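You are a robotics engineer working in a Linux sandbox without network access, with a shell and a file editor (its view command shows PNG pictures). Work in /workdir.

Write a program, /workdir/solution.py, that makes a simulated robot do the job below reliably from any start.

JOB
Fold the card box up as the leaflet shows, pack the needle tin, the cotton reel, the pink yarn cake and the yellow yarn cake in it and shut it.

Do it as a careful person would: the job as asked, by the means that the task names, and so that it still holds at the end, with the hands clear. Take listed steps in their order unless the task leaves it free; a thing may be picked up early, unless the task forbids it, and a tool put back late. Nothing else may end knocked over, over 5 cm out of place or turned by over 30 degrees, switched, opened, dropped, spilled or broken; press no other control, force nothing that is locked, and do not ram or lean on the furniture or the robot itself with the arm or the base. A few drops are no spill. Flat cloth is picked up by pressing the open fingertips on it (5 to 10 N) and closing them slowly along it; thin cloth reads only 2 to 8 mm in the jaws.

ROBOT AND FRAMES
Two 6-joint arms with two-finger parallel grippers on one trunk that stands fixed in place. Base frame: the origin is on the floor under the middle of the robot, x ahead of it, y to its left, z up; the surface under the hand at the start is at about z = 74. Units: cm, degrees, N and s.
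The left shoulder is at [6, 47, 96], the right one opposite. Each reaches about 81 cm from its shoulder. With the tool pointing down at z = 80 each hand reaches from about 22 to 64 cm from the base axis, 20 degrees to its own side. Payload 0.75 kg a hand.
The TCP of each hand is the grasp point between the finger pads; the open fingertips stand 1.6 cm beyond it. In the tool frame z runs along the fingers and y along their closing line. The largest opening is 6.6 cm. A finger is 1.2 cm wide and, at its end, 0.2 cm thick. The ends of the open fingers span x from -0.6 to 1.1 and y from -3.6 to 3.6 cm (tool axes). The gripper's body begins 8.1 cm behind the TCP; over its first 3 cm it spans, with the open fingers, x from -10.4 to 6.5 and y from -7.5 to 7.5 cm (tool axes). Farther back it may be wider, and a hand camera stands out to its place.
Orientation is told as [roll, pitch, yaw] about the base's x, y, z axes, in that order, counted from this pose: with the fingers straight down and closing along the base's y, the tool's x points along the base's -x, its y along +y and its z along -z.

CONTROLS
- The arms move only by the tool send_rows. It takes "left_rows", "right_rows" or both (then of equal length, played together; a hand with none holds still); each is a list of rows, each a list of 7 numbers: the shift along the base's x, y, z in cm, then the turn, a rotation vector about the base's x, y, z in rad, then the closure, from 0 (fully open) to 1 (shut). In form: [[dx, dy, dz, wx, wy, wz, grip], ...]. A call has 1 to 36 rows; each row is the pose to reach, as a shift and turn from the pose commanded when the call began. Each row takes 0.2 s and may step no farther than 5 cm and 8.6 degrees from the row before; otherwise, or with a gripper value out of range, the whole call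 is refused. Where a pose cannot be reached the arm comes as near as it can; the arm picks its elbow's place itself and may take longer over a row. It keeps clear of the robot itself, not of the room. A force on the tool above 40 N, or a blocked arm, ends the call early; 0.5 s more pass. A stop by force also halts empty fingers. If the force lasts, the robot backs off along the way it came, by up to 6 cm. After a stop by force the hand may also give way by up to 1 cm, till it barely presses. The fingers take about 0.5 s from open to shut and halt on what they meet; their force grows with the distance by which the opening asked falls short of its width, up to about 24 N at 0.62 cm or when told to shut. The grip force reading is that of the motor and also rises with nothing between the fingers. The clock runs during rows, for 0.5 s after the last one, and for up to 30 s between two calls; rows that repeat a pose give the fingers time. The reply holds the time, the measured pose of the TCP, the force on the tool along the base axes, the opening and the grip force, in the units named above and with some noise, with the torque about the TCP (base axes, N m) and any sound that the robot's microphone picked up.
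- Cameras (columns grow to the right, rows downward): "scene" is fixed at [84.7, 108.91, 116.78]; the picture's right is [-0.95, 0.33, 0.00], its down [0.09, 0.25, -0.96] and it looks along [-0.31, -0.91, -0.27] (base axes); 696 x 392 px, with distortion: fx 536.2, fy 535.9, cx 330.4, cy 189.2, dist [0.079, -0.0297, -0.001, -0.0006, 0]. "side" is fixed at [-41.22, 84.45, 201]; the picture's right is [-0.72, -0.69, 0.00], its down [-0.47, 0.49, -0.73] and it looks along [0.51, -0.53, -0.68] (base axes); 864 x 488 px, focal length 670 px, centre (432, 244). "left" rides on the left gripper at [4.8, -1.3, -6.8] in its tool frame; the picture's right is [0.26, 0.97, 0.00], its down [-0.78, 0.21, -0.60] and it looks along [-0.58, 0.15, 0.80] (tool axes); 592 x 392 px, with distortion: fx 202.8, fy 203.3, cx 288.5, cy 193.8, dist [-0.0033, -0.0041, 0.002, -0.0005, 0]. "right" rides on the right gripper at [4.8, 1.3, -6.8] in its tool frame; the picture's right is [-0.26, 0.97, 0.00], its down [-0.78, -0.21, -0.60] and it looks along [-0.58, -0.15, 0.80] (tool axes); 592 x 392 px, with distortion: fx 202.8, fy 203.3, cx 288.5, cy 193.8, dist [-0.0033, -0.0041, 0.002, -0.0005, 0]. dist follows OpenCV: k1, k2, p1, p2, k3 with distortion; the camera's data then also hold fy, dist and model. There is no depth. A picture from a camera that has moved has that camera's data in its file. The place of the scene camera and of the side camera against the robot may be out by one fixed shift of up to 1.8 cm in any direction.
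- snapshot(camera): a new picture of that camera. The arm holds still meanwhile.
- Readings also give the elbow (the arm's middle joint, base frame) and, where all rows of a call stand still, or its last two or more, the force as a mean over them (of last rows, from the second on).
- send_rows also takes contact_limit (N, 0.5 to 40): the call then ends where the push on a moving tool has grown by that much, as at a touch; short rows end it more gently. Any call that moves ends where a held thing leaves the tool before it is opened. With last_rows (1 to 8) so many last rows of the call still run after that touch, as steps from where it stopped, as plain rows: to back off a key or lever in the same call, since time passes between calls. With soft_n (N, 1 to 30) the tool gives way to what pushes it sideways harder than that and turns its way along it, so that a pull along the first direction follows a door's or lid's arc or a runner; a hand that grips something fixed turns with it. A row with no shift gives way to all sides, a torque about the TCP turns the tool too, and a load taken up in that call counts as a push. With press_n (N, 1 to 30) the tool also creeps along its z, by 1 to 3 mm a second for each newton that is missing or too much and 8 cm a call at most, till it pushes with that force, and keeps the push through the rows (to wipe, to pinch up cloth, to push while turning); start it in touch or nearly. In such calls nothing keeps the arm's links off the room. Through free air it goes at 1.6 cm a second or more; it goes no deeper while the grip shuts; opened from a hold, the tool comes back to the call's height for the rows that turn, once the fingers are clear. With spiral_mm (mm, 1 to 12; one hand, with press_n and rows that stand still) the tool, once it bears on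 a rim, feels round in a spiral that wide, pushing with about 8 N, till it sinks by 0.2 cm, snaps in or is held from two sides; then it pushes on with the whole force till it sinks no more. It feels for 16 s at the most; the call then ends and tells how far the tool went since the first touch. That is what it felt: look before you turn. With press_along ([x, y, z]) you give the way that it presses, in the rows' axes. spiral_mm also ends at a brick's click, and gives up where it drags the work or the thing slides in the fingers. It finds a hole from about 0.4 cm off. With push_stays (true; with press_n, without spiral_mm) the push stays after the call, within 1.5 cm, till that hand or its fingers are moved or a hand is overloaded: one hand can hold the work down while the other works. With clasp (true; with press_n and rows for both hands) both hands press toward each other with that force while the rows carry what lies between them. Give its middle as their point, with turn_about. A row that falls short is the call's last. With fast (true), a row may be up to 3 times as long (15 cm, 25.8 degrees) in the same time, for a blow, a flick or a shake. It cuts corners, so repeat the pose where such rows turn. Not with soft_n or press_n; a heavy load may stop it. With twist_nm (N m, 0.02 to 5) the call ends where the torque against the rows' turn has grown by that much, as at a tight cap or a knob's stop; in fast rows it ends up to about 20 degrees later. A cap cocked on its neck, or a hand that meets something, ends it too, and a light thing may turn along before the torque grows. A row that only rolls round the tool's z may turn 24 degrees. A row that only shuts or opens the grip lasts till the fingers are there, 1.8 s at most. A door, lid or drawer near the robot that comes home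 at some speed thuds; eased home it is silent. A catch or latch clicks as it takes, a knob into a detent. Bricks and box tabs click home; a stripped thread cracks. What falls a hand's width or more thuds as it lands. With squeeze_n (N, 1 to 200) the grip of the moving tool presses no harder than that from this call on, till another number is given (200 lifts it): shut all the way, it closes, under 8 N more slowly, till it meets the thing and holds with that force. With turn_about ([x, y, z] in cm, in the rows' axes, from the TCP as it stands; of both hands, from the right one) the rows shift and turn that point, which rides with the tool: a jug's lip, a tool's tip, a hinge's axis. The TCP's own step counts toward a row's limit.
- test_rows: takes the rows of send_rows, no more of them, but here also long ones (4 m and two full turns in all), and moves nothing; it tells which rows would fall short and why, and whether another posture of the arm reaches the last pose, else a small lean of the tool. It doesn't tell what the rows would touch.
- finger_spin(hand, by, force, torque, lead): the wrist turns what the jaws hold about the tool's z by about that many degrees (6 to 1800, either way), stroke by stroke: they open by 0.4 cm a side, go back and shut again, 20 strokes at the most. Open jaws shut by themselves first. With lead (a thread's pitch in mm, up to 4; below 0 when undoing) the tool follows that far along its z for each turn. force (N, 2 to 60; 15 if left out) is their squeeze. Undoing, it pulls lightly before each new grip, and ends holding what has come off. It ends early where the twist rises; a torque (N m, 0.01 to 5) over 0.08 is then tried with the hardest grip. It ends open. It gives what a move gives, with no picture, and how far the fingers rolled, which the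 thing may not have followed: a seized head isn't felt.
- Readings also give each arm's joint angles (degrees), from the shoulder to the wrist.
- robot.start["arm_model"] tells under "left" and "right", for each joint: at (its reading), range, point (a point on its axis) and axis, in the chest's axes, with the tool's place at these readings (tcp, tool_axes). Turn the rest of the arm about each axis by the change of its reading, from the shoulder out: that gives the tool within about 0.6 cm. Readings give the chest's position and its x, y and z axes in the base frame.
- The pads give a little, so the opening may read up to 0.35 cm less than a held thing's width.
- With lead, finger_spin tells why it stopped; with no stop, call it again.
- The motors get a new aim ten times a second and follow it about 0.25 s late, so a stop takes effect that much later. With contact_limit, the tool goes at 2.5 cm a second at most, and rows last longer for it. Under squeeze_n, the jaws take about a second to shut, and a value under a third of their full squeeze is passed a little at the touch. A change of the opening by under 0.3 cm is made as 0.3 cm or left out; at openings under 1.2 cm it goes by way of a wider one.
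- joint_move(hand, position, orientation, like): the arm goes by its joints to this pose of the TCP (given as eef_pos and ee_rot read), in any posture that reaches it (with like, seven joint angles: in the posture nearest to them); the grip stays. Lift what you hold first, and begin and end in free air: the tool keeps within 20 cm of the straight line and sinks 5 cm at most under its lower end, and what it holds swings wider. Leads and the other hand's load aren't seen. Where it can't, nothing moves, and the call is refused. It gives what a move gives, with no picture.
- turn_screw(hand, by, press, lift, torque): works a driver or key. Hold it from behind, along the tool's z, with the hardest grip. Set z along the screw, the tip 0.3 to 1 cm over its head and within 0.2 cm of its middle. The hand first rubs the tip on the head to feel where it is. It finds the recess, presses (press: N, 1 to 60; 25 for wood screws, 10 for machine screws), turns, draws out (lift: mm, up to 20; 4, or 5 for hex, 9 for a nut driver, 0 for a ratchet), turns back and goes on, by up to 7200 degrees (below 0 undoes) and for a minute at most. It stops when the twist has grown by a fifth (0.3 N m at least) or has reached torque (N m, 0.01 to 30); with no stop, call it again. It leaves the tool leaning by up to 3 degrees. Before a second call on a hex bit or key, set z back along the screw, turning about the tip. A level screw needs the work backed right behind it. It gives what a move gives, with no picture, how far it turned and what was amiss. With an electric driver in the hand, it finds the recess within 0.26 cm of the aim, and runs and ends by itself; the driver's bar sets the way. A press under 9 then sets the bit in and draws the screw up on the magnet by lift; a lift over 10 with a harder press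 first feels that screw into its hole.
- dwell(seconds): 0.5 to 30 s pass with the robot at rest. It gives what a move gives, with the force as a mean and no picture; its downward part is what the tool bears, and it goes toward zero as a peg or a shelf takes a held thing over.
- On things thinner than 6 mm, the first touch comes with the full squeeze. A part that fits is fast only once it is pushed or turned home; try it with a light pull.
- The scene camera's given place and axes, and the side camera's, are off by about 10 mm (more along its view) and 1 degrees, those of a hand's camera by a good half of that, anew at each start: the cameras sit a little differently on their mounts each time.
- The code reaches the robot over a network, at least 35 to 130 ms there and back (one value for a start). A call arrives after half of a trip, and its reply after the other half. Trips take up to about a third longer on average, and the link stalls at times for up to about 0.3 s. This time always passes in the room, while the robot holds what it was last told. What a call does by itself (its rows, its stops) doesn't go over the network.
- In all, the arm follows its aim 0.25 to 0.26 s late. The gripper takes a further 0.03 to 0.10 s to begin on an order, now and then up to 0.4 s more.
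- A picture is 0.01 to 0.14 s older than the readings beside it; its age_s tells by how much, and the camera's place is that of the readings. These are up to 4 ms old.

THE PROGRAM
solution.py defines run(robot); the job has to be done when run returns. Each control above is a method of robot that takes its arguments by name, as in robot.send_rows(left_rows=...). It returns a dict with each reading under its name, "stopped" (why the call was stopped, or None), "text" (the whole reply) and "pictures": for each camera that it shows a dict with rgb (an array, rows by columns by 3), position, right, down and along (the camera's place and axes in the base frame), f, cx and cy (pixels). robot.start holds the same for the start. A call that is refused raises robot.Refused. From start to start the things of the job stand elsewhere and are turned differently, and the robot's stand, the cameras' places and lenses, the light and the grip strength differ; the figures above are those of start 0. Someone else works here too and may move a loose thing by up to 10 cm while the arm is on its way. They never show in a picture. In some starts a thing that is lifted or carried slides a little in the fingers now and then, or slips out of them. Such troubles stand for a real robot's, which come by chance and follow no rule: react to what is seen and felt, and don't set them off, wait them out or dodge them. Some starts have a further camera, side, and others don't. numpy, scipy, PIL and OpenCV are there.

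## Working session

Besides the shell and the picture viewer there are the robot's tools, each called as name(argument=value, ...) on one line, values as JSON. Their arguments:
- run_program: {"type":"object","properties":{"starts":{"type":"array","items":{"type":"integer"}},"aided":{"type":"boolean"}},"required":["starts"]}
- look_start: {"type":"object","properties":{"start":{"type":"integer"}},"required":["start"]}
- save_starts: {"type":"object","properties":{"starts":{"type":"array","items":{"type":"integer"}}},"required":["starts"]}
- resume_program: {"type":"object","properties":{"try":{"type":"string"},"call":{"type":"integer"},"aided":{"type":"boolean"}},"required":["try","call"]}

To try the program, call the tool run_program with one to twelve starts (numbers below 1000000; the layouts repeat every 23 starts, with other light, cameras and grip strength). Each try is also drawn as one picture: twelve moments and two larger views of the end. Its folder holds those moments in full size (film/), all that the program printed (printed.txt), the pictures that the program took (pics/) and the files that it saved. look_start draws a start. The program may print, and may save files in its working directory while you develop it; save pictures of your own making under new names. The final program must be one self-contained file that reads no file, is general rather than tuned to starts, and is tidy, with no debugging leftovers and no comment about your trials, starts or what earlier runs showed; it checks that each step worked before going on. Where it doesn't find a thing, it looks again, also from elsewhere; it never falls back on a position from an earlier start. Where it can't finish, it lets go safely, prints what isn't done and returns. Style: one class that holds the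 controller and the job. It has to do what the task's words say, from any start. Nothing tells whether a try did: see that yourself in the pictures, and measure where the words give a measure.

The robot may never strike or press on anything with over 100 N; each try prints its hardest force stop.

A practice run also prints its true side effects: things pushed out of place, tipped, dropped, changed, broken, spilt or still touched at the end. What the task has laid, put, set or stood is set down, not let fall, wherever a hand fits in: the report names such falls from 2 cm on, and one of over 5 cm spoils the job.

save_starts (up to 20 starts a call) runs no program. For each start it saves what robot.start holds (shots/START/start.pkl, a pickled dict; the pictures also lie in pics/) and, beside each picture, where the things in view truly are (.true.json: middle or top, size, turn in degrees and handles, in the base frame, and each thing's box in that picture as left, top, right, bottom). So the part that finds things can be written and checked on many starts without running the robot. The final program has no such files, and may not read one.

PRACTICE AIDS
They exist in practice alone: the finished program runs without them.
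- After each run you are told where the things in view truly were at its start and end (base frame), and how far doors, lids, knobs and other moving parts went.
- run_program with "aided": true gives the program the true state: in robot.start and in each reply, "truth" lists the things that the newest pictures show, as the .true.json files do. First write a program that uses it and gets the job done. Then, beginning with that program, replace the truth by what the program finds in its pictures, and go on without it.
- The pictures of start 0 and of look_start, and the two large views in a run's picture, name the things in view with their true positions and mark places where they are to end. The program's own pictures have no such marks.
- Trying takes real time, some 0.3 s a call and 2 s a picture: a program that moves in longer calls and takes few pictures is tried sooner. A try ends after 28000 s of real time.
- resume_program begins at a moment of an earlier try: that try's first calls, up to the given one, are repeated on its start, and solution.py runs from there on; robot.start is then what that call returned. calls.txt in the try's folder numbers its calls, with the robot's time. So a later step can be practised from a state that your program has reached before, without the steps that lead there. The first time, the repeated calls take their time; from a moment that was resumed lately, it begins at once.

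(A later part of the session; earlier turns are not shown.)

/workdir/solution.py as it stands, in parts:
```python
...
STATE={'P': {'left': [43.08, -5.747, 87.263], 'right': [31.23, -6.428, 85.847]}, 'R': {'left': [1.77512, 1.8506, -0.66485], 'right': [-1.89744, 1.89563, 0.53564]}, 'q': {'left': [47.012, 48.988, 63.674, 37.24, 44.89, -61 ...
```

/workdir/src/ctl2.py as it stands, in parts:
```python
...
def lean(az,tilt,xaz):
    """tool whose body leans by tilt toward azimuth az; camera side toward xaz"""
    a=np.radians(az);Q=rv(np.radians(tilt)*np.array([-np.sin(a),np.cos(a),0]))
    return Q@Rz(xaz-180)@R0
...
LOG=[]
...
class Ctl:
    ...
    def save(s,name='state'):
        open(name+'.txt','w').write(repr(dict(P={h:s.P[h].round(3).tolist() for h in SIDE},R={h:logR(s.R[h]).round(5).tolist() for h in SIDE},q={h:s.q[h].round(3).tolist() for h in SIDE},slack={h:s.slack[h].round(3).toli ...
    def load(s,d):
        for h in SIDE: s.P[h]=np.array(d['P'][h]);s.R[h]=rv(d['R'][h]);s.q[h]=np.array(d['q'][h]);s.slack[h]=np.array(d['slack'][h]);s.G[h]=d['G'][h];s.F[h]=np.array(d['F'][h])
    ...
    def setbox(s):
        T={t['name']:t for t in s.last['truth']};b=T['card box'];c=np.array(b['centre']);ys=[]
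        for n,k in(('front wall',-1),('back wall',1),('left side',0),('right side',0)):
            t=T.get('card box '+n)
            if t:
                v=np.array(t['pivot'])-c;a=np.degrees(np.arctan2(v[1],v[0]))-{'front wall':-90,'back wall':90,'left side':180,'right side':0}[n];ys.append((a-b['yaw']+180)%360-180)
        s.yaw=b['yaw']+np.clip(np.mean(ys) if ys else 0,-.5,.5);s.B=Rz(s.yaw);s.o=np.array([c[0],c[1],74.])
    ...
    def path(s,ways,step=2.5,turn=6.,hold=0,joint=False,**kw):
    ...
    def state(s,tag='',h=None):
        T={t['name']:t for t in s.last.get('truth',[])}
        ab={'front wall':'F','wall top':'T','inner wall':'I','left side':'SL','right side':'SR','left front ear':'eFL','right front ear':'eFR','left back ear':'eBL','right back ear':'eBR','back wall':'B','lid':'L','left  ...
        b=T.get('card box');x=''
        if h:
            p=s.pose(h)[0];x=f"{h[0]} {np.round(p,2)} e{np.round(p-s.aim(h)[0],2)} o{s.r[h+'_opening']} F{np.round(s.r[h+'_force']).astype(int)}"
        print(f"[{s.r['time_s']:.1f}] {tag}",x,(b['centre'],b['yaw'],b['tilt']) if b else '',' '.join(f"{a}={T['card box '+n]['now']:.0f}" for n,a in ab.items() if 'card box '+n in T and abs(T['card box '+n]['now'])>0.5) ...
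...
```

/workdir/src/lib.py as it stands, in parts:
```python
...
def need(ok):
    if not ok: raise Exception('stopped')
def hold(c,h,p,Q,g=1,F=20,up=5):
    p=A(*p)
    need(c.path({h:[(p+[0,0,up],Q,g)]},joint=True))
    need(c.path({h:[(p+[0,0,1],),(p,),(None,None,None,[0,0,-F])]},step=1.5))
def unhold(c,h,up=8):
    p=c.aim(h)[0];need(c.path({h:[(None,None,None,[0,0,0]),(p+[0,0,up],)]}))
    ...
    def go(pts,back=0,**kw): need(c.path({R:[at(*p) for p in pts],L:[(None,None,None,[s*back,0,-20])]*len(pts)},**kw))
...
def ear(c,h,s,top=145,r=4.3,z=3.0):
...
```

```bash
cd /workdir && ls && cat mk.sh && cat src/kin.py && cat src/cam.py && cat src/ctl2.py
```

```text
ba.py
cal.pkl
cal.py
cal2.py
db.py
db2.py
db3.py
edge.py
fing.py
fit.py
geo.py
kp.py
mk.sh
mont.py
outline.pkl
pics
rect.py
runs
shots
solution.py
src
start0
summ.py
v
#!/bin/bash
cat src/kin.py src/ctl2.py src/lib.py "$@" > solution.py
if [ -n "$ST" ]; then echo "STATE=$(cat $ST)" >> solution.py; fi
import numpy as np, cv2, pickle
from scipy.spatial.transform import Rotation as Rot
R0=np.diag([-1.,1,-1])
def rpy(a): return Rot.from_euler('xyz',a,degrees=True).as_matrix()@R0
def rv(w): return Rot.from_rotvec(w).as_matrix()
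def logR(R): return Rot.from_matrix(R).as_rotvec()
def unit(v):
    v=np.array(v,float); return v/np.linalg.norm(v)
def Rz(d): return rv([0,0,np.radians(d)])
def Ry(d): return rv([0,np.radians(d),0])
def Rx(d): return rv([np.radians(d),0,0])
def frame(z,y):
    z=unit(z); y=np.array(y,float); y=unit(y-z*(y@z)); return np.column_stack([np.cross(y,z),y,z])
def fk(model,q,chest=(0,0,96.)):
    R=np.eye(3);t=np.zeros(3)
    for a,p,ax,qi in zip(model['at'],model['point'],model['axis'],q):
        Ri=rv(np.radians(qi-a)*np.array(ax)); p=np.array(p)
        t=t+R@(p-Ri@p); R=R@Ri
    return R@np.array(model['tcp'])+t+chest, R@np.array(model['tool_axes']).T

SIDE={'left':1,'right':-1}
L1=np.hypot(5.95,30);A1=np.degrees(np.arctan2(5.95,30))
def fk6(h,q):
    """q: six joint angles (reading without the fixed third)."""
    s=-SIDE[h]
    B=Rz(s*q[0]);U=B@Ry(q[1]);F=U@Ry(q[2])
    e=np.array([6,47*SIDE[h],96.])+U@[5.95,0,30];w=e+F@[0,0,30]
    R=F@Rz(s*q[3])@Ry(q[4])@Rz(s*q[5])
    return w+R[:,2]*19.98,R,e,w
def ik6(h,p,R,flip=False):
    s=-SIDE[h]
    w=np.array(p)-R[:,2]*19.98-[6,47*SIDE[h],96.]
    az=np.degrees(np.arctan2(w[1],w[0]));r=np.hypot(w[0],w[1]);d=np.hypot(r,w[2])
    c=(d*d-L1*L1-900)/(60*L1)
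    if abs(c)>1: return None
    b=np.arccos(c)
    u=np.degrees(np.arctan2(r,w[2])-np.arctan2(30*np.sin(b),L1+30*np.cos(b)))
    q2=u-A1;q4=np.degrees(b)+A1
    M=(Rz(az)@Ry(q2+q4)).T@R
    q6=np.degrees(np.arccos(np.clip(M[2,2],-1,1)))
    q5=np.degrees(np.arctan2(M[1,2],M[0,2]));q7=np.degrees(np.arctan2(M[2,1],-M[2,0]))
    if flip: q6=-q6;q5=(q5+360)%360-180;q7=(q7+360)%360-180
    return np.array([s*az,q2,q4,s*q5,q6,s*q7])
LO=np.array([-175,-104,2,-175,-105,-175]);HI=np.array([175,70,178,175,126,175])
def margin(h,p,R):
    q=ik6(h,p,R)
    if q is None: return -99
    return min((q-LO).min(),(HI-q).min())

class Cam:
    def __init__(s,pic,R=None,p=None):
        s.rgb=pic['rgb'];s.p=np.array(pic['position'],float) if p is None else p
        if R is None:
            u,_,v=np.linalg.svd(np.column_stack([pic['right'],pic['down'],pic['along']]));R=u@v
        s.R=R;s.f=np.array([pic['f'],pic.get('fy',pic['f'])]);s.c=np.array([pic['cx'],pic['cy']]);s.d=np.array(pic.get('dist',np.zeros(5)),float)
    def px(s,X):
        return s.lens((np.asarray(X,float)-s.p)@s.R)
    def lens(s,Y):
        z=np.maximum(Y[...,2],1e-3);x=Y[...,0]/z;y=Y[...,1]/z
        r=np.minimum(x*x+y*y,4.);k1,k2,p1,p2,k3=s.d;g=1+r*(k1+r*(k2+r*k3))
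        return np.stack([x*g+2*p1*x*y+p2*(r+2*x*x),y*g+p1*(r+2*y*y)+2*p2*x*y],-1)*s.f+s.c
    def ray(s,uv):
        K=np.array([[s.f[0],0,s.c[0]],[0,s.f[1],s.c[1]],[0,0,1]])
        n=cv2.undistortPoints(np.asarray(uv,float).reshape(-1,1,2),K,s.d).reshape(-1,2)
        return np.column_stack([n,np.ones(len(n))])@s.R.T
    def on(s,uv,z):
        d=s.ray(uv);return s.p+d*((z-s.p[2])/d[:,2])[:,None]

BAND=np.array([0.25,0.23,0.24,0.1,0.11,0.22]);GEAR=np.array([0.3,0.42,0.35,0.2,0.2,0.2])
TIP=np.array([0.36,0,1.63])
def sag(h,q):
    p,R,e,w=fk6(h,q);s=-SIDE[h];B=Rz(s*q[0]);F=B@Ry(q[1]+q[2]);G=F@Rz(s*q[3])
    sh=np.array([6,47*SIDE[h],96]);t=lambda ax,v:np.cross(v,[0,0,-1])@ax
    y=B[:,1];z=R[:,2]
    return -np.array([0,t(y,e-sh)/30*0.99+t(y,w-e)/30*0.58+0.31*t(y,z),t(y,w-e)/30*0.68+0.12*t(y,z),0.53*t(s*F[:,2],z),t(G[:,1],0.14*z+0.1*R[:,0]),0])
def tool(z,x):
    z=unit(z);x=np.array(x,float);x=unit(x-z*(x@z));return np.column_stack([x,np.cross(z,x),z])
def lean(az,tilt,xaz):
    """tool whose body leans by tilt toward azimuth az; camera side toward xaz"""
    a=np.radians(az);Q=rv(np.radians(tilt)*np.array([-np.sin(a),np.cos(a),0]))
    return Q@Rz(xaz-180)@R0
KNOWN={5:{'left':[0.3,-0.63,1.0,0.05,-1.34,-3.51],'right':[0.47,-0.11,0.19,-0.81,-0.7,0.45]},
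       22:{'left':[-0.87,-0.24,0.3,2.05,0.23,-2.87],'right':[-1.72,-0.11,-0.15,3.09,1.35,0.88]}}
LOG=[]
KP=np.array([50,330,300,12,42,12.])
def give(h,q,F):
    """extra joint command (deg) that makes the tip push with F (base frame)"""
    p,R,e,w=fk6(h,q);s=-SIDE[h];B=Rz(s*q[0]);Fa=B@Ry(q[1]+q[2]);G=Fa@Rz(s*q[3]);t=p+R@TIP
    sh=np.array([6,47*SIDE[h],96])
    T=[np.cross(t-o,F)@ax/100 for ax,o in((s*B[:,2],sh),(B[:,1],sh),(B[:,1],e),(s*Fa[:,2],w),(G[:,1],w),(s*R[:,2],w))]
    return np.degrees(np.array(T)/KP)
class Ctl:
    def __init__(s,robot,known=5):
        s.robot=robot;s.r=robot.start;s.n=0;s.T={};s.take(s.r)
        s.dq={h:np.array(KNOWN[known][h]) for h in SIDE}
        s.G={h:1-s.r[h+'_opening']/6.6 for h in SIDE}
        s.F={h:np.zeros(3) for h in SIDE};s.P={};s.R={};s.slack={};s.q={}
        for h in SIDE:
            q=s.joints(h);s.q[h]=q;s.slack[h]=np.zeros(6)
            s.P[h]=np.array(s.r[h+'_eef_pos'])+[0.03,0,0.97];s.R[h]=R0
        s.setbox()
    def save(s,name='state'):
        open(name+'.txt','w').write(repr(dict(P={h:s.P[h].round(3).tolist() for h in SIDE},R={h:logR(s.R[h]).round(5).tolist() for h in SIDE},q={h:s.q[h].round(3).tolist() for h in SIDE},slack={h:s.slack[h].round(3).tolist() for h in SIDE},G={h:float(s.G[h]) for h in SIDE},F={h:s.F[h].round(2).tolist() for h in SIDE})))
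    def load(s,d):
        for h in SIDE: s.P[h]=np.array(d['P'][h]);s.R[h]=rv(d['R'][h]);s.q[h]=np.array(d['q'][h]);s.slack[h]=np.array(d['slack'][h]);s.G[h]=d['G'][h];s.F[h]=np.array(d['F'][h])
    def take(s,r):
        if 'left_eef_pos' in r: s.r=r
        for t in r.get('truth',[]): s.T[t['name']]=t
        s.last=r
    def setbox(s):
        T={t['name']:t for t in s.last['truth']};b=T['card box'];c=np.array(b['centre']);ys=[]
        for n,k in(('front wall',-1),('back wall',1),('left side',0),('right side',0)):
            t=T.get('card box '+n)
            if t:
                v=np.array(t['pivot'])-c;a=np.degrees(np.arctan2(v[1],v[0]))-{'front wall':-90,'back wall':90,'left side':180,'right side':0}[n];ys.append((a-b['yaw']+180)%360-180)
        s.yaw=b['yaw']+np.clip(np.mean(ys) if ys else 0,-.5,.5);s.B=Rz(s.yaw);s.o=np.array([c[0],c[1],74.])
    def joints(s,h):
        q=np.delete(s.r[h+'_joint angles'],2)
        q2=ik6(h,s.r[h+'_eef_pos'],rpy(s.r[h+'_ee_rot']))
        return q2 if q2 is not None and np.abs(q2-q).max()<1 else q
    def pose(s,h):
        """true tip pose in the box frame"""
        p,R=fk6(h,s.joints(h)+s.dq[h])[:2];return s.B.T@(p+R@TIP-s.o),s.B.T@R
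    def aim(s,h):
        p,R=fk6(h,s.q[h]+s.dq[h])[:2];return s.B.T@(p+R@TIP-s.o),s.B.T@R
    def solve(s,h,p,R):
        R=s.B@R;q=ik6(h,s.B@p+s.o-R@TIP,R)
        if q is None: raise Exception(f'unreachable {h} {p}')
        q=q-s.dq[h]
        if (q<LO+1).any() or (q>HI-1).any(): raise Exception(f'limit {h} {p} {q}')
        return q
    def path(s,ways,step=2.5,turn=6.,hold=0,joint=False,**kw):
        cur={h:s.aim(h)+(s.G[h],s.F[h]) for h in ways};qs={h:[] for h in ways}
        for i in range(len(next(iter(ways.values())))):
            nxt={h:tuple(c if v is None else v for c,v in zip(cur[h],tuple(ways[h][i])+(None,)*4)) for h in ways}
            nxt={h:(np.array(v[0],float),v[1],v[2],np.array(v[3],float)) for h,v in nxt.items()}
            k=1
            for h in ways:
                k=max(k,int(np.ceil(np.linalg.norm(nxt[h][0]-cur[h][0])/step-1e-3)),int(np.ceil(np.degrees(np.linalg.norm(logR(nxt[h][1]@cur[h][1].T)))/turn)))
                k=max(k,int(np.ceil(np.linalg.norm(nxt[h][3]-cur[h][3])/5)))
                if joint: k=max(k,int(np.abs(s.solve(h,*nxt[h][:2])-s.solve(h,*cur[h][:2])).max()/4.5)+1)
            for h in ways:
                w=logR(nxt[h][1]@cur[h][1].T)
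                for j in range(1,k+1):
                    f=j/k;g=cur[h][2]+(nxt[h][2]-cur[h][2])*f
                    if joint: q=s.solve(h,*cur[h][:2])*(1-f)+f*s.solve(h,*nxt[h][:2])
                    else: q=s.solve(h,cur[h][0]+(nxt[h][0]-cur[h][0])*f,rv(w*f)@cur[h][1])
                    qs[h].append((q,g,cur[h][3]*(1-f)+f*nxt[h][3]))
            cur=nxt
        for h in ways: qs[h]+=[qs[h][-1]]*hold
        for a in range(0,len(qs[h]),36):
            args={}
            for h in ways:
                rows=[]
                for q,g,F in qs[h][a:a+36]:
                    s.slack[h]=np.clip(s.slack[h]+10*(q-s.q[h]),-1,1);s.q[h]=q;load=sag(h,q)+give(h,q,s.B@F)
                    p,R=fk6(h,q+load+s.slack[h]*(BAND+GEAR*np.abs(load)))[:2];s.F[h]=F
                    rows.append([*map(float,p-s.P[h]),*map(float,logR(R@s.R[h].T)),float(np.clip(g,0,1))])
                args[h+'_rows']=rows;s.P[h],s.R[h],s.G[h]=p,R,g
            r=s.robot.send_rows(**args,**kw);s.take(r)
            LOG.append({h:dict(P=s.P[h].copy(),R=s.R[h].copy(),q=s.joints(h),F=r[h+'_force'],T=r[h+'_wrist_torque'],stop=r['stopped']) for h in SIDE});pickle.dump(LOG,open('log.pkl','wb'))
            odd=[l for l in r['text'].split('\n') if not l.startswith(('time_s','left_','right_','chest','left joints allow','right joints allow','stops so far'))]
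            if odd: print('  !!',odd)
            if r['stopped'] or 'out of reach' in r['text']:
                for h in SIDE if r['stopped'] else ways:
                    s.q[h]=s.joints(h);s.P[h],s.R[h]=fk6(h,s.q[h])[:2];s.slack[h]*=0;s.F[h]=np.zeros(3)
                return False
        return True
    def go(s,h,p=None,R=None,g=None,F=None,**kw): return s.path({h:[(p,R,g,F)]},**kw)
    def snap(s,c,tag=''):
        r=s.robot.snapshot(camera=c);s.take(r)
        pickle.dump(dict(pic=r['pictures'][c],r={k:v for k,v in s.r.items() if k!='pictures'},truth=r.get('truth'),cam=c,dq=s.dq),open(f'snap{s.n:02d}{tag}.pkl','wb'));s.n+=1
        return r['pictures'][c]
    def state(s,tag='',h=None):
        T={t['name']:t for t in s.last.get('truth',[])}
        ab={'front wall':'F','wall top':'T','inner wall':'I','left side':'SL','right side':'SR','left front ear':'eFL','right front ear':'eFR','left back ear':'eBL','right back ear':'eBR','back wall':'B','lid':'L','left lid wing':'WL','right lid wing':'WR','lid flap':'Fl'}
        b=T.get('card box');x=''
        if h:
            p=s.pose(h)[0];x=f"{h[0]} {np.round(p,2)} e{np.round(p-s.aim(h)[0],2)} o{s.r[h+'_opening']} F{np.round(s.r[h+'_force']).astype(int)}"
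        print(f"[{s.r['time_s']:.1f}] {tag}",x,(b['centre'],b['yaw'],b['tilt']) if b else '',' '.join(f"{a}={T['card box '+n]['now']:.0f}" for n,a in ab.items() if 'card box '+n in T and abs(T['card box '+n]['now'])>0.5))
np.set_printoptions(precision=2,suppress=True,linewidth=200)
```

```bash
cd /workdir && cat src/lib.py && cat src/e10.py && cat src/e12.py && cat runs/035_start5/calls.txt | tail -40 && cat runs/035_start5/printed.txt
```

```text
L,R='left','right'
def sd(a): return np.sin(np.radians(a))
def cd(a): return np.cos(np.radians(a))
def A(*v): return np.array(v,float)
def ang(c,n): return c.T['card box '+n]['now']
def need(ok):
    if not ok: raise Exception('stopped')
def hold(c,h,p,Q,g=1,F=20,up=5):
    p=A(*p)
    need(c.path({h:[(p+[0,0,up],Q,g)]},joint=True))
    need(c.path({h:[(p+[0,0,1],),(p,),(None,None,None,[0,0,-F])]},step=1.5))
def unhold(c,h,up=8):
    p=c.aim(h)[0];need(c.path({h:[(None,None,None,[0,0,0]),(p+[0,0,up],)]}))
def side(c,s,y=-5,P=4,top=148):
    def at(u,z,rho=3.5,tilt=0,o=6.6,F=(0,0),dy=0):
        Q=Ry(s*rho)@lean(270,tilt,270)
        return (A(s*(8.15+u),y+dy,z+0.48*sd(tilt))-A(s*cd(rho),0,-sd(rho))*o/2,Q,1-o/6.6,A(-s*F[0],0,F[1]))
    def go(pts,back=0,**kw): need(c.path({R:[at(*p) for p in pts],L:[(None,None,None,[s*back,0,-20])]*len(pts)},**kw))
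    need(c.path({R:[at(5.9,8)],L:[([-s*3.5,y+1,8],lean(90,38,90),1)]},joint=True))
    need(c.path({R:[at(5.9,1),at(5.9,0.3),at(5.9,0.3)],L:[([-s*3.5,y+1,1.5],),([-s*3.5,y+1,0.5],),(None,None,None,[0,0,-20])]},step=2))
    for k in range(5):
        go([(5.9,0.0,3.5,0,6.6,(0,-4))],step=1,hold=1)
        go([(5.1,0,3.5,0,6.6,(P,-4))]+[(5.32*cd(a)-0.22,5.32*sd(a)-(0.55 if k and a>15 else 0),3.5,0,6.6,(P,0)) for a in((10,20,29) if k==0 else (8,20,35,45))],3,step=0.33,hold=3);c.state(f'lift{k}',R)
        if k and s*(c.pose(R)[0]-c.aim(R)[0])[0]>-1.1: break
        go([(6.2,3.2,3.5,0,6.6),(6,0.8)],step=1.5);c.state('out')
    go([(5.32*cd(a)+0.14*sd(a)-(5.32*sd(a)-z)*0.1,z,0,t,o,(f,0)) for a,z,f,t,o in((55,3.3,4,12,4.5),(72,3.5,3,30,2.5))],step=0.6)
    def on(a): return (4*cd(a)+0.14*sd(a),0.14+4*sd(a)-0.14*cd(a),0,30,2.5,(2.5*sd(a),2.5*cd(a)),-1.5)
    go([on(a) for a in(90,105,120,135,top)],step=0.7,hold=22);c.state('140',R)
    go([on(a)[:5]+((0,0),-1.5) for a in(120,100)]+[(1.3,4.3,0,30,2.5),(1.5,8,0,30,2.5)],step=1.2);c.state('off',R)
    unhold(c,L)
def ear(c,h,s,top=145,r=4.3,z=3.0):
    k=-1 if h==R else 1
    def at(b,zz=z,o=0,dx=0):
        return (A(s*(8.15+dx),k*8.31,zz)+r*A(-s*sd(b),k*cd(b),0),lean(0,0,90*k*s+k*s*b),1-o/6.6)
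    need(c.path({h:[at(0,7.5,3.5,0.7)]},joint=True))
    need(c.path({h:[at(0,z,3.5,0.7),at(0,z,1.5,0.3),at(0)]},step=1.5,hold=2));c.state('grip',h)
    need(c.path({h:[at(b) for b in np.arange(7.25,top+1,7.25)]},turn=7.5,hold=20));c.state('top',h)
    need(c.path({h:[at(b) for b in np.arange(top-7.25,82,-7.25)]+[at(84,o=2.4),at(84,o=2.4),at(84,7.5,2.4)]},step=1.5,turn=7.5));c.state('off',h)
def run(robot):
    c=Ctl(robot)
    side(c,1);c.setbox();need(c.go(L,[0,14,12]));need(c.go(R,[-10,-6,10]));side(c,-1,y=-1);c.setbox()
    c.save('s1');print('calls',len(LOG))
    hold(c,L,[0,5,0.5],lean(90,38,90))
    ear(c,R,-1);ear(c,R,1);unhold(c,L);c.setbox()
    need(c.go(L,[0,14,10]))
    hold(c,R,[0,-3,0.5],lean(270,38,270),up=8)
    ear(c,L,-1);ear(c,L,1);unhold(c,R)
    c.snap('side');c.snap(L);c.snap(R);c.state()
    c.save()
def run(robot):
    c=Ctl(robot);c.load(STATE)
    hold(c,L,[0,5,0.5],lean(90,38,90))
    ear(c,R,-1);ear(c,R,1)
    need(c.go(R,[0,-16,12]))
    need(c.path({L:[(None,None,None,[0,0,-8]),([-1,8.5,0.5],None,None,[0,3,-8])]},step=0.7))
    unhold(c,L);c.state('drag');need(c.go(L,[0,14,10]));c.setbox()
    hold(c,R,[0,-3,0.5],lean(270,38,270),up=10)
    ear(c,L,-1);ear(c,L,1);unhold(c,R)
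    c.snap('side');c.snap(L);c.snap(R);c.state()
    c.save()
19 49.6 s send_rows
20 54.0 s send_rows
21 55.8 s send_rows
22 63.2 s send_rows
23 65.7 s send_rows
24 67.9 s send_rows
25 69.5 s send_rows
26 71.7 s send_rows
27 79.5 s send_rows
28 82.5 s send_rows
29 84.4 s send_rows
30 92.2 s send_rows
31 93.5 s send_rows
32 96.7 s send_rows
33 102.3 s send_rows
34 104.2 s send_rows
35 112.0 s send_rows
36 113.4 s send_rows
37 116.5 s send_rows
38 117.9 s send_rows
39 120.5 s send_rows
40 122.4 s send_rows
41 123.6 s send_rows
42 129.5 s send_rows
43 132.3 s send_rows
44 140.1 s send_rows
45 144.2 s send_rows
46 146.2 s send_rows
47 154.0 s send_rows
48 155.3 s send_rows
49 158.5 s send_rows
50 164.6 s send_rows
51 166.5 s send_rows
52 174.3 s send_rows
53 175.7 s send_rows
54 178.8 s send_rows
55 181.0 s send_rows
56 181.0 s snapshot
57 181.1 s snapshot
58 181.2 s snapshot
[84.4] grip r [ -7.93 -12.41   3.37] e[0.22 0.2  0.37] o0.18 F[-8 -8 11] ([39.3, -5.8, 74.1], 0.0, 0) SL=90 SR=78 eFL=1 eBL=-4 eBR=-1
[93.5] top r [-4.04 -5.75  3.25] e[ 1.64 -0.97  0.25] o0.21 F[ -3 -11   5] ([39.7, -5.8, 74.1], 4.0, 0) SL=93 SR=78 eFL=132 eFR=-1 eBL=-4 eBR=-1
[96.7] off r [-3.55 -8.89  7.5 ] e[ 0.32 -0.13 -0.  ] o2.39 F[ 0  0 -5] ([39.7, -5.8, 74.1], 4.0, 0) SL=82 SR=78 eFL=76 eFR=-1 eBL=-4 eBR=-1
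[104.2] grip r [  9.01 -12.59   3.59] e[0.86 0.02 0.59] o0.2 F[13  7  0] ([39.7, -5.8, 74.1], 3.0, 0) SL=82 SR=92 eFL=76 eFR=4 eBL=-4 eBR=-1
[113.4] top r [ 5.99 -3.95  3.58] e[0.31 0.83 0.58] o0.2 F[-6 -5  3] ([39.7, -5.9, 74.1], 3.0, 0) SL=82 SR=91 eFL=76 eFR=146 eBL=-4 eBR=-1
[116.5] off r [ 4.1  -8.75  7.55] e[0.23 0.01 0.05] o2.38 F[ 0  0 -6] ([39.7, -5.9, 74.1], 3.0, 0) SL=82 SR=79 eFL=76 eFR=84 eBL=-4 eBR=-1
[122.4] drag  ([39.3, -2.5, 74.1], 3.0, 0) SL=81 SR=78 eFL=76 eFR=84 eBL=-4 eBR=-1
[146.2] grip l [-8.1  12.43  3.25] e[ 0.05 -0.18  0.25] o0.18 F[-8  9  6] ([39.3, -2.5, 74.1], 3.0, 0) SL=90 SR=78 eFL=76 eFR=83 eBL=1
[155.3] top l [-2.8   6.48  3.17] e[2.89 1.69 0.17] o0.21 F[-2 16  5] ([40.5, -2.7, 74.1], -5.0, 0) SL=92 SR=78 eFL=76 eFR=83 eBL=127 eBR=-1
[158.5] off l [-3.68  8.79  7.45] e[ 0.2   0.03 -0.05] o2.39 F[ 0  0 -5] ([40.4, -2.6, 74.1], -5.0, 0) SL=82 SR=78 eFL=76 eFR=83 eBL=73 eBR=-1
[166.5] grip l [ 8.17 12.6   2.96] e[ 0.02 -0.01 -0.04] o0.0 F[ 14 -10  -4] ([40.4, -2.6, 74.1], -5.0, 0) SL=82 SR=78 eFL=76 eFR=83 eBR=-1
[175.7] top l [5.69 4.61 3.05] e[ 0.01 -0.18  0.05] o0.0 F[-12  12   2] ([40.4, -2.6, 74.1], -5.0, 0) SL=82 SR=78 eFL=76 eFR=83 eBL=73 eBR=-1
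[178.8] off l [3.89 8.72 7.43] e[ 0.02 -0.04 -0.07] o2.39 F[ 0 -1 -5] ([40.4, -2.6, 74.1], -5.0, 0) SL=82 SR=78 eFL=76 eFR=83 eBL=73 eBR=-1
[181.0]   ([40.4, -2.3, 74.2], -5.0, 0) SL=82 SR=78 eFL=76 eFR=81 eBL=73 eBR=-1
```

```bash
cd /workdir && ls runs/035_start5 runs/035_start5/pics runs/035_start5/film; ls v | head -100; ls start0/pics
```

```text
runs/035_start5:
calls.txt
film
film.png
log.pkl
pics
printed.txt
snap00.pkl
snap01.pkl
snap02.pkl
solution.py
state.txt

runs/035_start5/film:
00_0s.png
01_12s.png
02_28s.png
03_40s.png
04_54s.png
05_70s.png
06_79s.png
07_102s.png
08_121s.png
09_140s.png
10_165s.png
11_181s.png

runs/035_start5/pics:
077_side.json
077_side.png
078_left.json
078_left.png
079_right.json
079_right.png
a.png
all_left0.png
all_left1.png
all_right0.png
all_right1.png
all_scene0.png
all_scene1.png
all_side0.png
all_side1.png
b.png
top.png
000_left.json
000_left.png
000_right.json
000_right.png
000_scene.json
000_scene.png
000_side.json
000_side.png
```

View /workdir/runs/035_start5/pics/077_side.png

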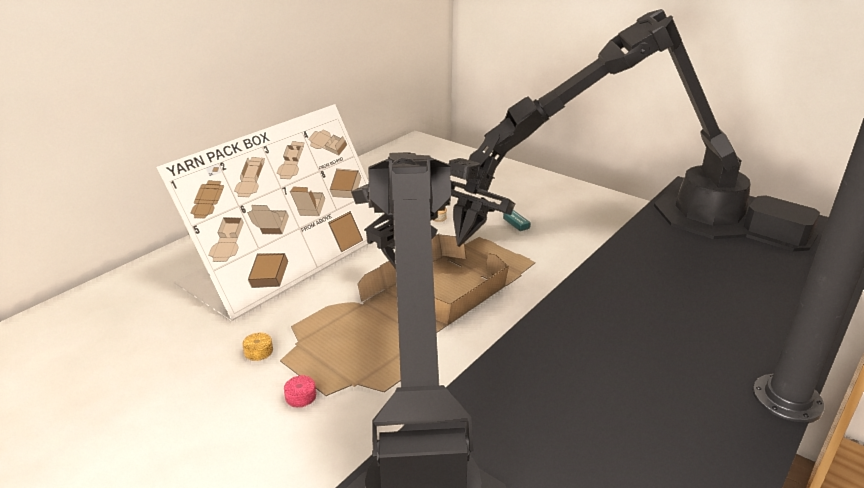

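View /workdir/runs/035_start5/film.png

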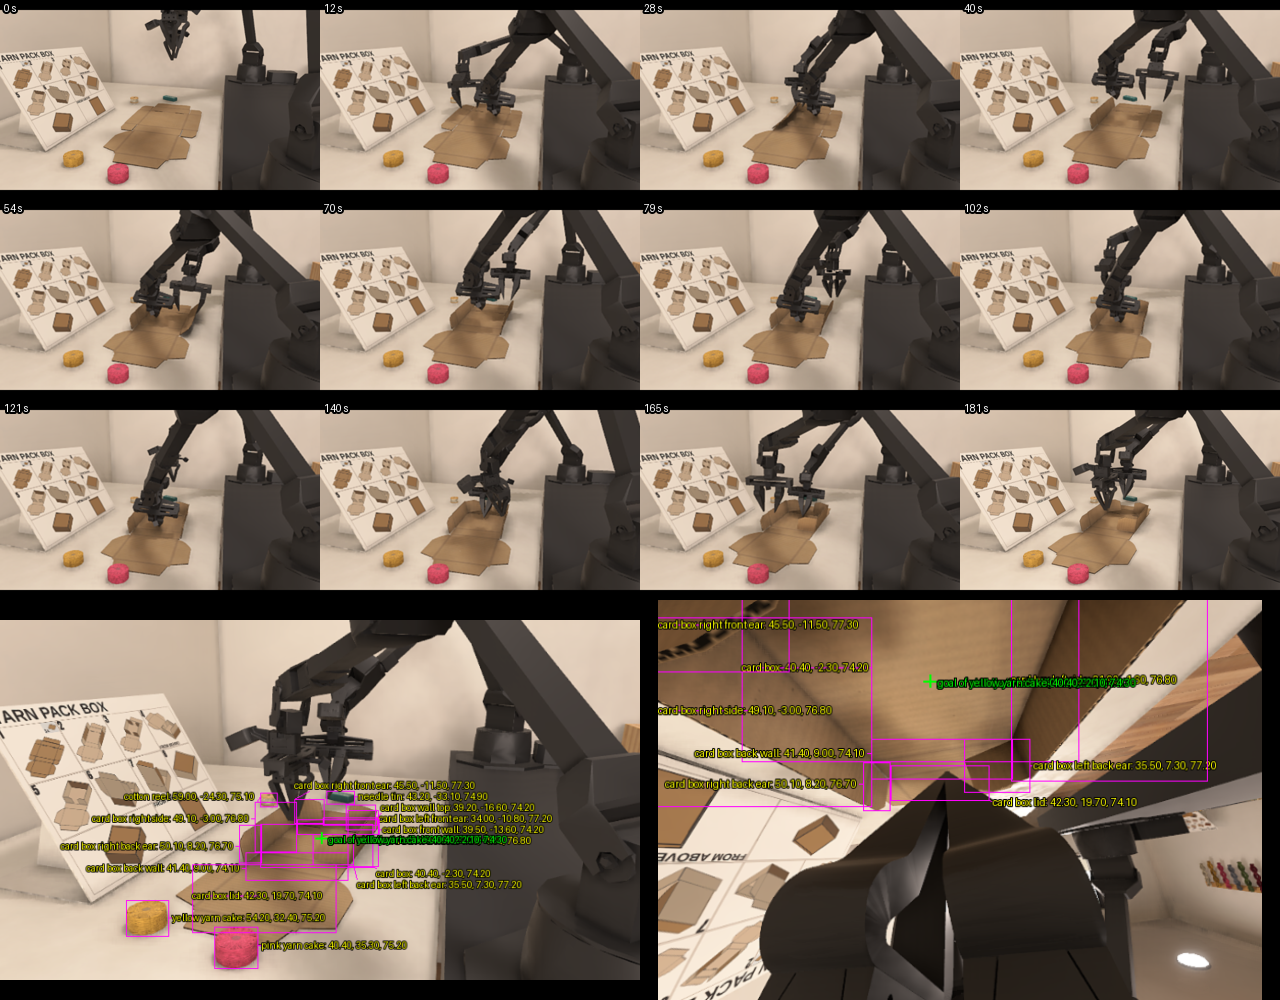

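```bash
cd /workdir && python3 - <<'E'
s=open('src/lib.py').read()
s=s.replace("lean(0,0,90*k*s+k*s*b)","lean(0,0,90*k+k*s*b)")
open('src/lib.py','w').write(s)
E
cat > src/e13.py <<'E'
def run(robot):
    c=Ctl(robot);c.load(STATE)
    hold(c,L,[0,6,0.5],lean(90,38,90),g=0)
    ear(c,R,-1,top=138);ear(c,R,1,top=138)
    need(c.go(R,[0,-16,12],lean(0,0,270),joint=True))
    need(c.path({L:[(None,None,None,[0,0,-8]),([-1,9.5,0.5],None,None,[0,3,-8])]},step=0.7))
    unhold(c,L);c.state('drag');need(c.go(L,[0,14,10]));c.setbox()
    hold(c,R,[0,-4,0.5],lean(270,38,270),up=10,g=0)
    ear(c,L,-1,top=138);ear(c,L,1,top=138);unhold(c,R)
    c.state()
    c.save();print('calls',24+len(LOG))
E
ST=runs/034_start5/s1.txt ./mk.sh src/e13.py
```

```text
(no output)
```

resume_program(try="034_start5", call=24, aided=true)

```text
start 5: the program crashed; ended at 76 s after 4 calls; force stops 0; side effects: pack is still touched; pack left front ear is still touched; picture: runs/036_start5/film.png
truly, at the start (base frame, cm): card box middle [39.2, -5.4, 74.1], turned 1.0 degrees; needle tin middle [43.2, -33.1, 74.9], turned -23.0 degrees; card box inside top [39.2, -5.3, 74.3], turned 1.0 degrees; cotton reel middle [59.0, -24.3, 75.1], turned -43.0 degrees; pink yarn cake middle [40.4, 35.3, 75.2], turned -104.0 degrees; yellow yarn cake middle [54.2, 32.4, 75.2], turned 89.0 degrees; card box front wall middle [39.4, -16.8, 74.1], turned to -0.0 degrees (shut 90.0, open 0.0); card box wall top middle [39.4, -19.8, 74.1], turned to -0.0 degrees (shut 90.0, open 0.0); card box inner wall middle [39.5, -22.7, 74.1], turned to -0.0 degrees (shut 90.0, open 0.0); card box left front ear middle [28.6, -16.9, 74.1], turned to -0.0 degrees (shut 90.0, open 0.0);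 card box right front ear middle [50.2, -16.5, 74.1], turned to -0.0 degrees (shut 90.0, open 0.0); card box left side middle [28.4, -5.6, 74.1], turned to -0.0 degrees (shut 90.0, open 0.0); card box right side middle [50.0, -5.3, 74.1], turned to -0.0 degrees (shut 90.0, open 0.0); card box left lid wing middle [29.1, 16.9, 74.1], turned to 0.0 degrees (shut 90.0, open 0.0); card box lid middle [38.9, 16.7, 74.1], turned to 0.0 degrees (shut 90.0, open 0.0); card box left back ear middle [28.2, 5.6, 74.1], turned to 0.0 degrees (shut 90.0, open 0.0)
truly, at the end (base frame, cm): card box middle [39.2, -5.8, 74.1], turned 0.0 degrees; needle tin middle [43.2, -33.1, 74.9], turned -23.0 degrees; card box inside top [39.2, -5.6, 74.3], turned 0.0 degrees; cotton reel middle [59.0, -24.3, 75.1], turned -43.0 degrees; pink yarn cake middle [40.4, 35.3, 75.2], turned -104.0 degrees; yellow yarn cake middle [54.2, 32.4, 75.2], turned 89.0 degrees; card box left front ear middle [31.2, -17.1, 76.8], turned to 0.6 degrees (shut 90.0, open 0.0); card box back wall middle [39.2, 5.5, 74.1], turned to 0.1 degrees (shut 90.0, open 0.0); card box front wall middle [39.3, -17.1, 74.2], turned to 0.0 degrees (shut 90.0, open 0.0); card box left back ear middle [30.9, 5.4, 76.8], turned to -4.0 degrees (shut 90.0, open 0.0); card box wall top middle [39.3, -20.1, 74.2], turned to -0.0 degrees (shut 90.0, open 0.0); card box right back ear middle [47.9, 5.5, 76.7], turned to -0.8 degrees (shut 90.0, open 0.0); card box left side middle [31.1, -5.8, 76.8], turned to 90.3 degrees (shut 90.0, open 0.0); card box inner wall middle [39.3, -23.1, 74.2], turned to -0.0 degrees (shut 90.0, open 0.0); card box right side middle [47.9, -5.8, 76.8], turned to 78.6 degrees (shut 90.0, open 0.0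); card box lid middle [39.2, 16.3, 74.2], turned to -0.1 degrees (shut 90.0, open 0.0)
truly, parts that move: card box front wall turns from 90 (shut) to 0 (open) degrees: -0 at the start, -0 to -0 on the way, 0 at the end; card box wall top turns from 90 (shut) to 0 (open) degrees: -0 at the start, -0 to -0 on the way, -0 at the end; card box inner wall turns from 90 (shut) to 0 (open) degrees: -0 at the start, -0 to -0 on the way, -0 at the end; card box left front ear turns from 90 (shut) to 0 (open) degrees: -0 at the start, -4.1 to 0.6 on the way, 0.6 at the end; card box right front ear turns from 90 (shut) to 0 (open) degrees: -0 at the start, -0.8 to -0 on the way, -0.8 at the end; card box left side turns from 90 (shut) to 0 (open) degrees: -0 at the start, -0 to 90.3 on the way, 90.3 at the end; card box right side turns from 90 (shut) to 0 (open) degrees: -0 at the start, -0 to 78.6 on the way, 78.6 at the end; card box left lid wing turns from 90 (shut) to 0 (open) degrees: 0 at the start, 0 to 0 on the way, 0 at the end
[76.4] grip r [ -7.93 -12.62   3.43] e[ 0.22 -0.01  0.43] o0.18 F[ -8 -10  12] ([39.2, -5.8, 74.1], 0.0, 0) SL=90 SR=79 eFL=1 eBL=-4 eBR=-1
Traceback (most recent call last):
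  File "solution.py", line 204, in run
    ear(c,R,-1,top=138);ear(c,R,1,top=138)
    ~~~^^^^^^^^^^^^^^^^
  File "solution.py", line 199, in ear
    need(c.path({h:[at(b) for b in np.arange(7.25,top+1,7.25)]},turn=7.5,hold=20));c.state('top',h)
         ~~~~~~^^^^^^^^^^^^^^^^^^^^^^^^^^^^^^^^^^^^^^^^^^^^^^^^^^^^^^^^^^^^^^^^^^
  File "solution.py", line 128, in path
    else: q=s.solve(h,cur[h][0]+(nxt[h][0]-cur[h][0])*f,rv(w*f)@cur[h][1])
            ~~~~~~~^^^^^^^^^^^^^^^^^^^^^^^^^^^^^^^^^^^^^^^^^^^^^^^^^^^^^^^
  File "solution.py", line 111, in solve
    if (q<LO+1).any() or (q>HI-1).any(): raise Exception(f'limit {h} {p} {q}')
                                         ^^^^^^^^^^^^^^^^^^^^^^^^^^^^^^^^^^^^^
Exception: limit right [-5.26 -5.13  3.  ] [  51.81   34.54   94.12    0.81   51.96 -175.92]
```

```bash
cd /workdir && python3 - <<'E'
s=open('src/ctl2.py').read()
s=s.replace("        q=q-s.dq[h]\n","        q=q-s.dq[h]\n        if abs(q[5])>165:\n            if q[5]*s.q[h][5]<0 and abs(s.q[h][5])>150: q[5]-=360*np.sign(q[5])\n            q[5]=np.clip(q[5],-172.5,172.5)\n")
open('src/ctl2.py','w').write(s)
E
ST=runs/034_start5/s1.txt ./mk.sh src/e13.py
```

```text
(no output)
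```

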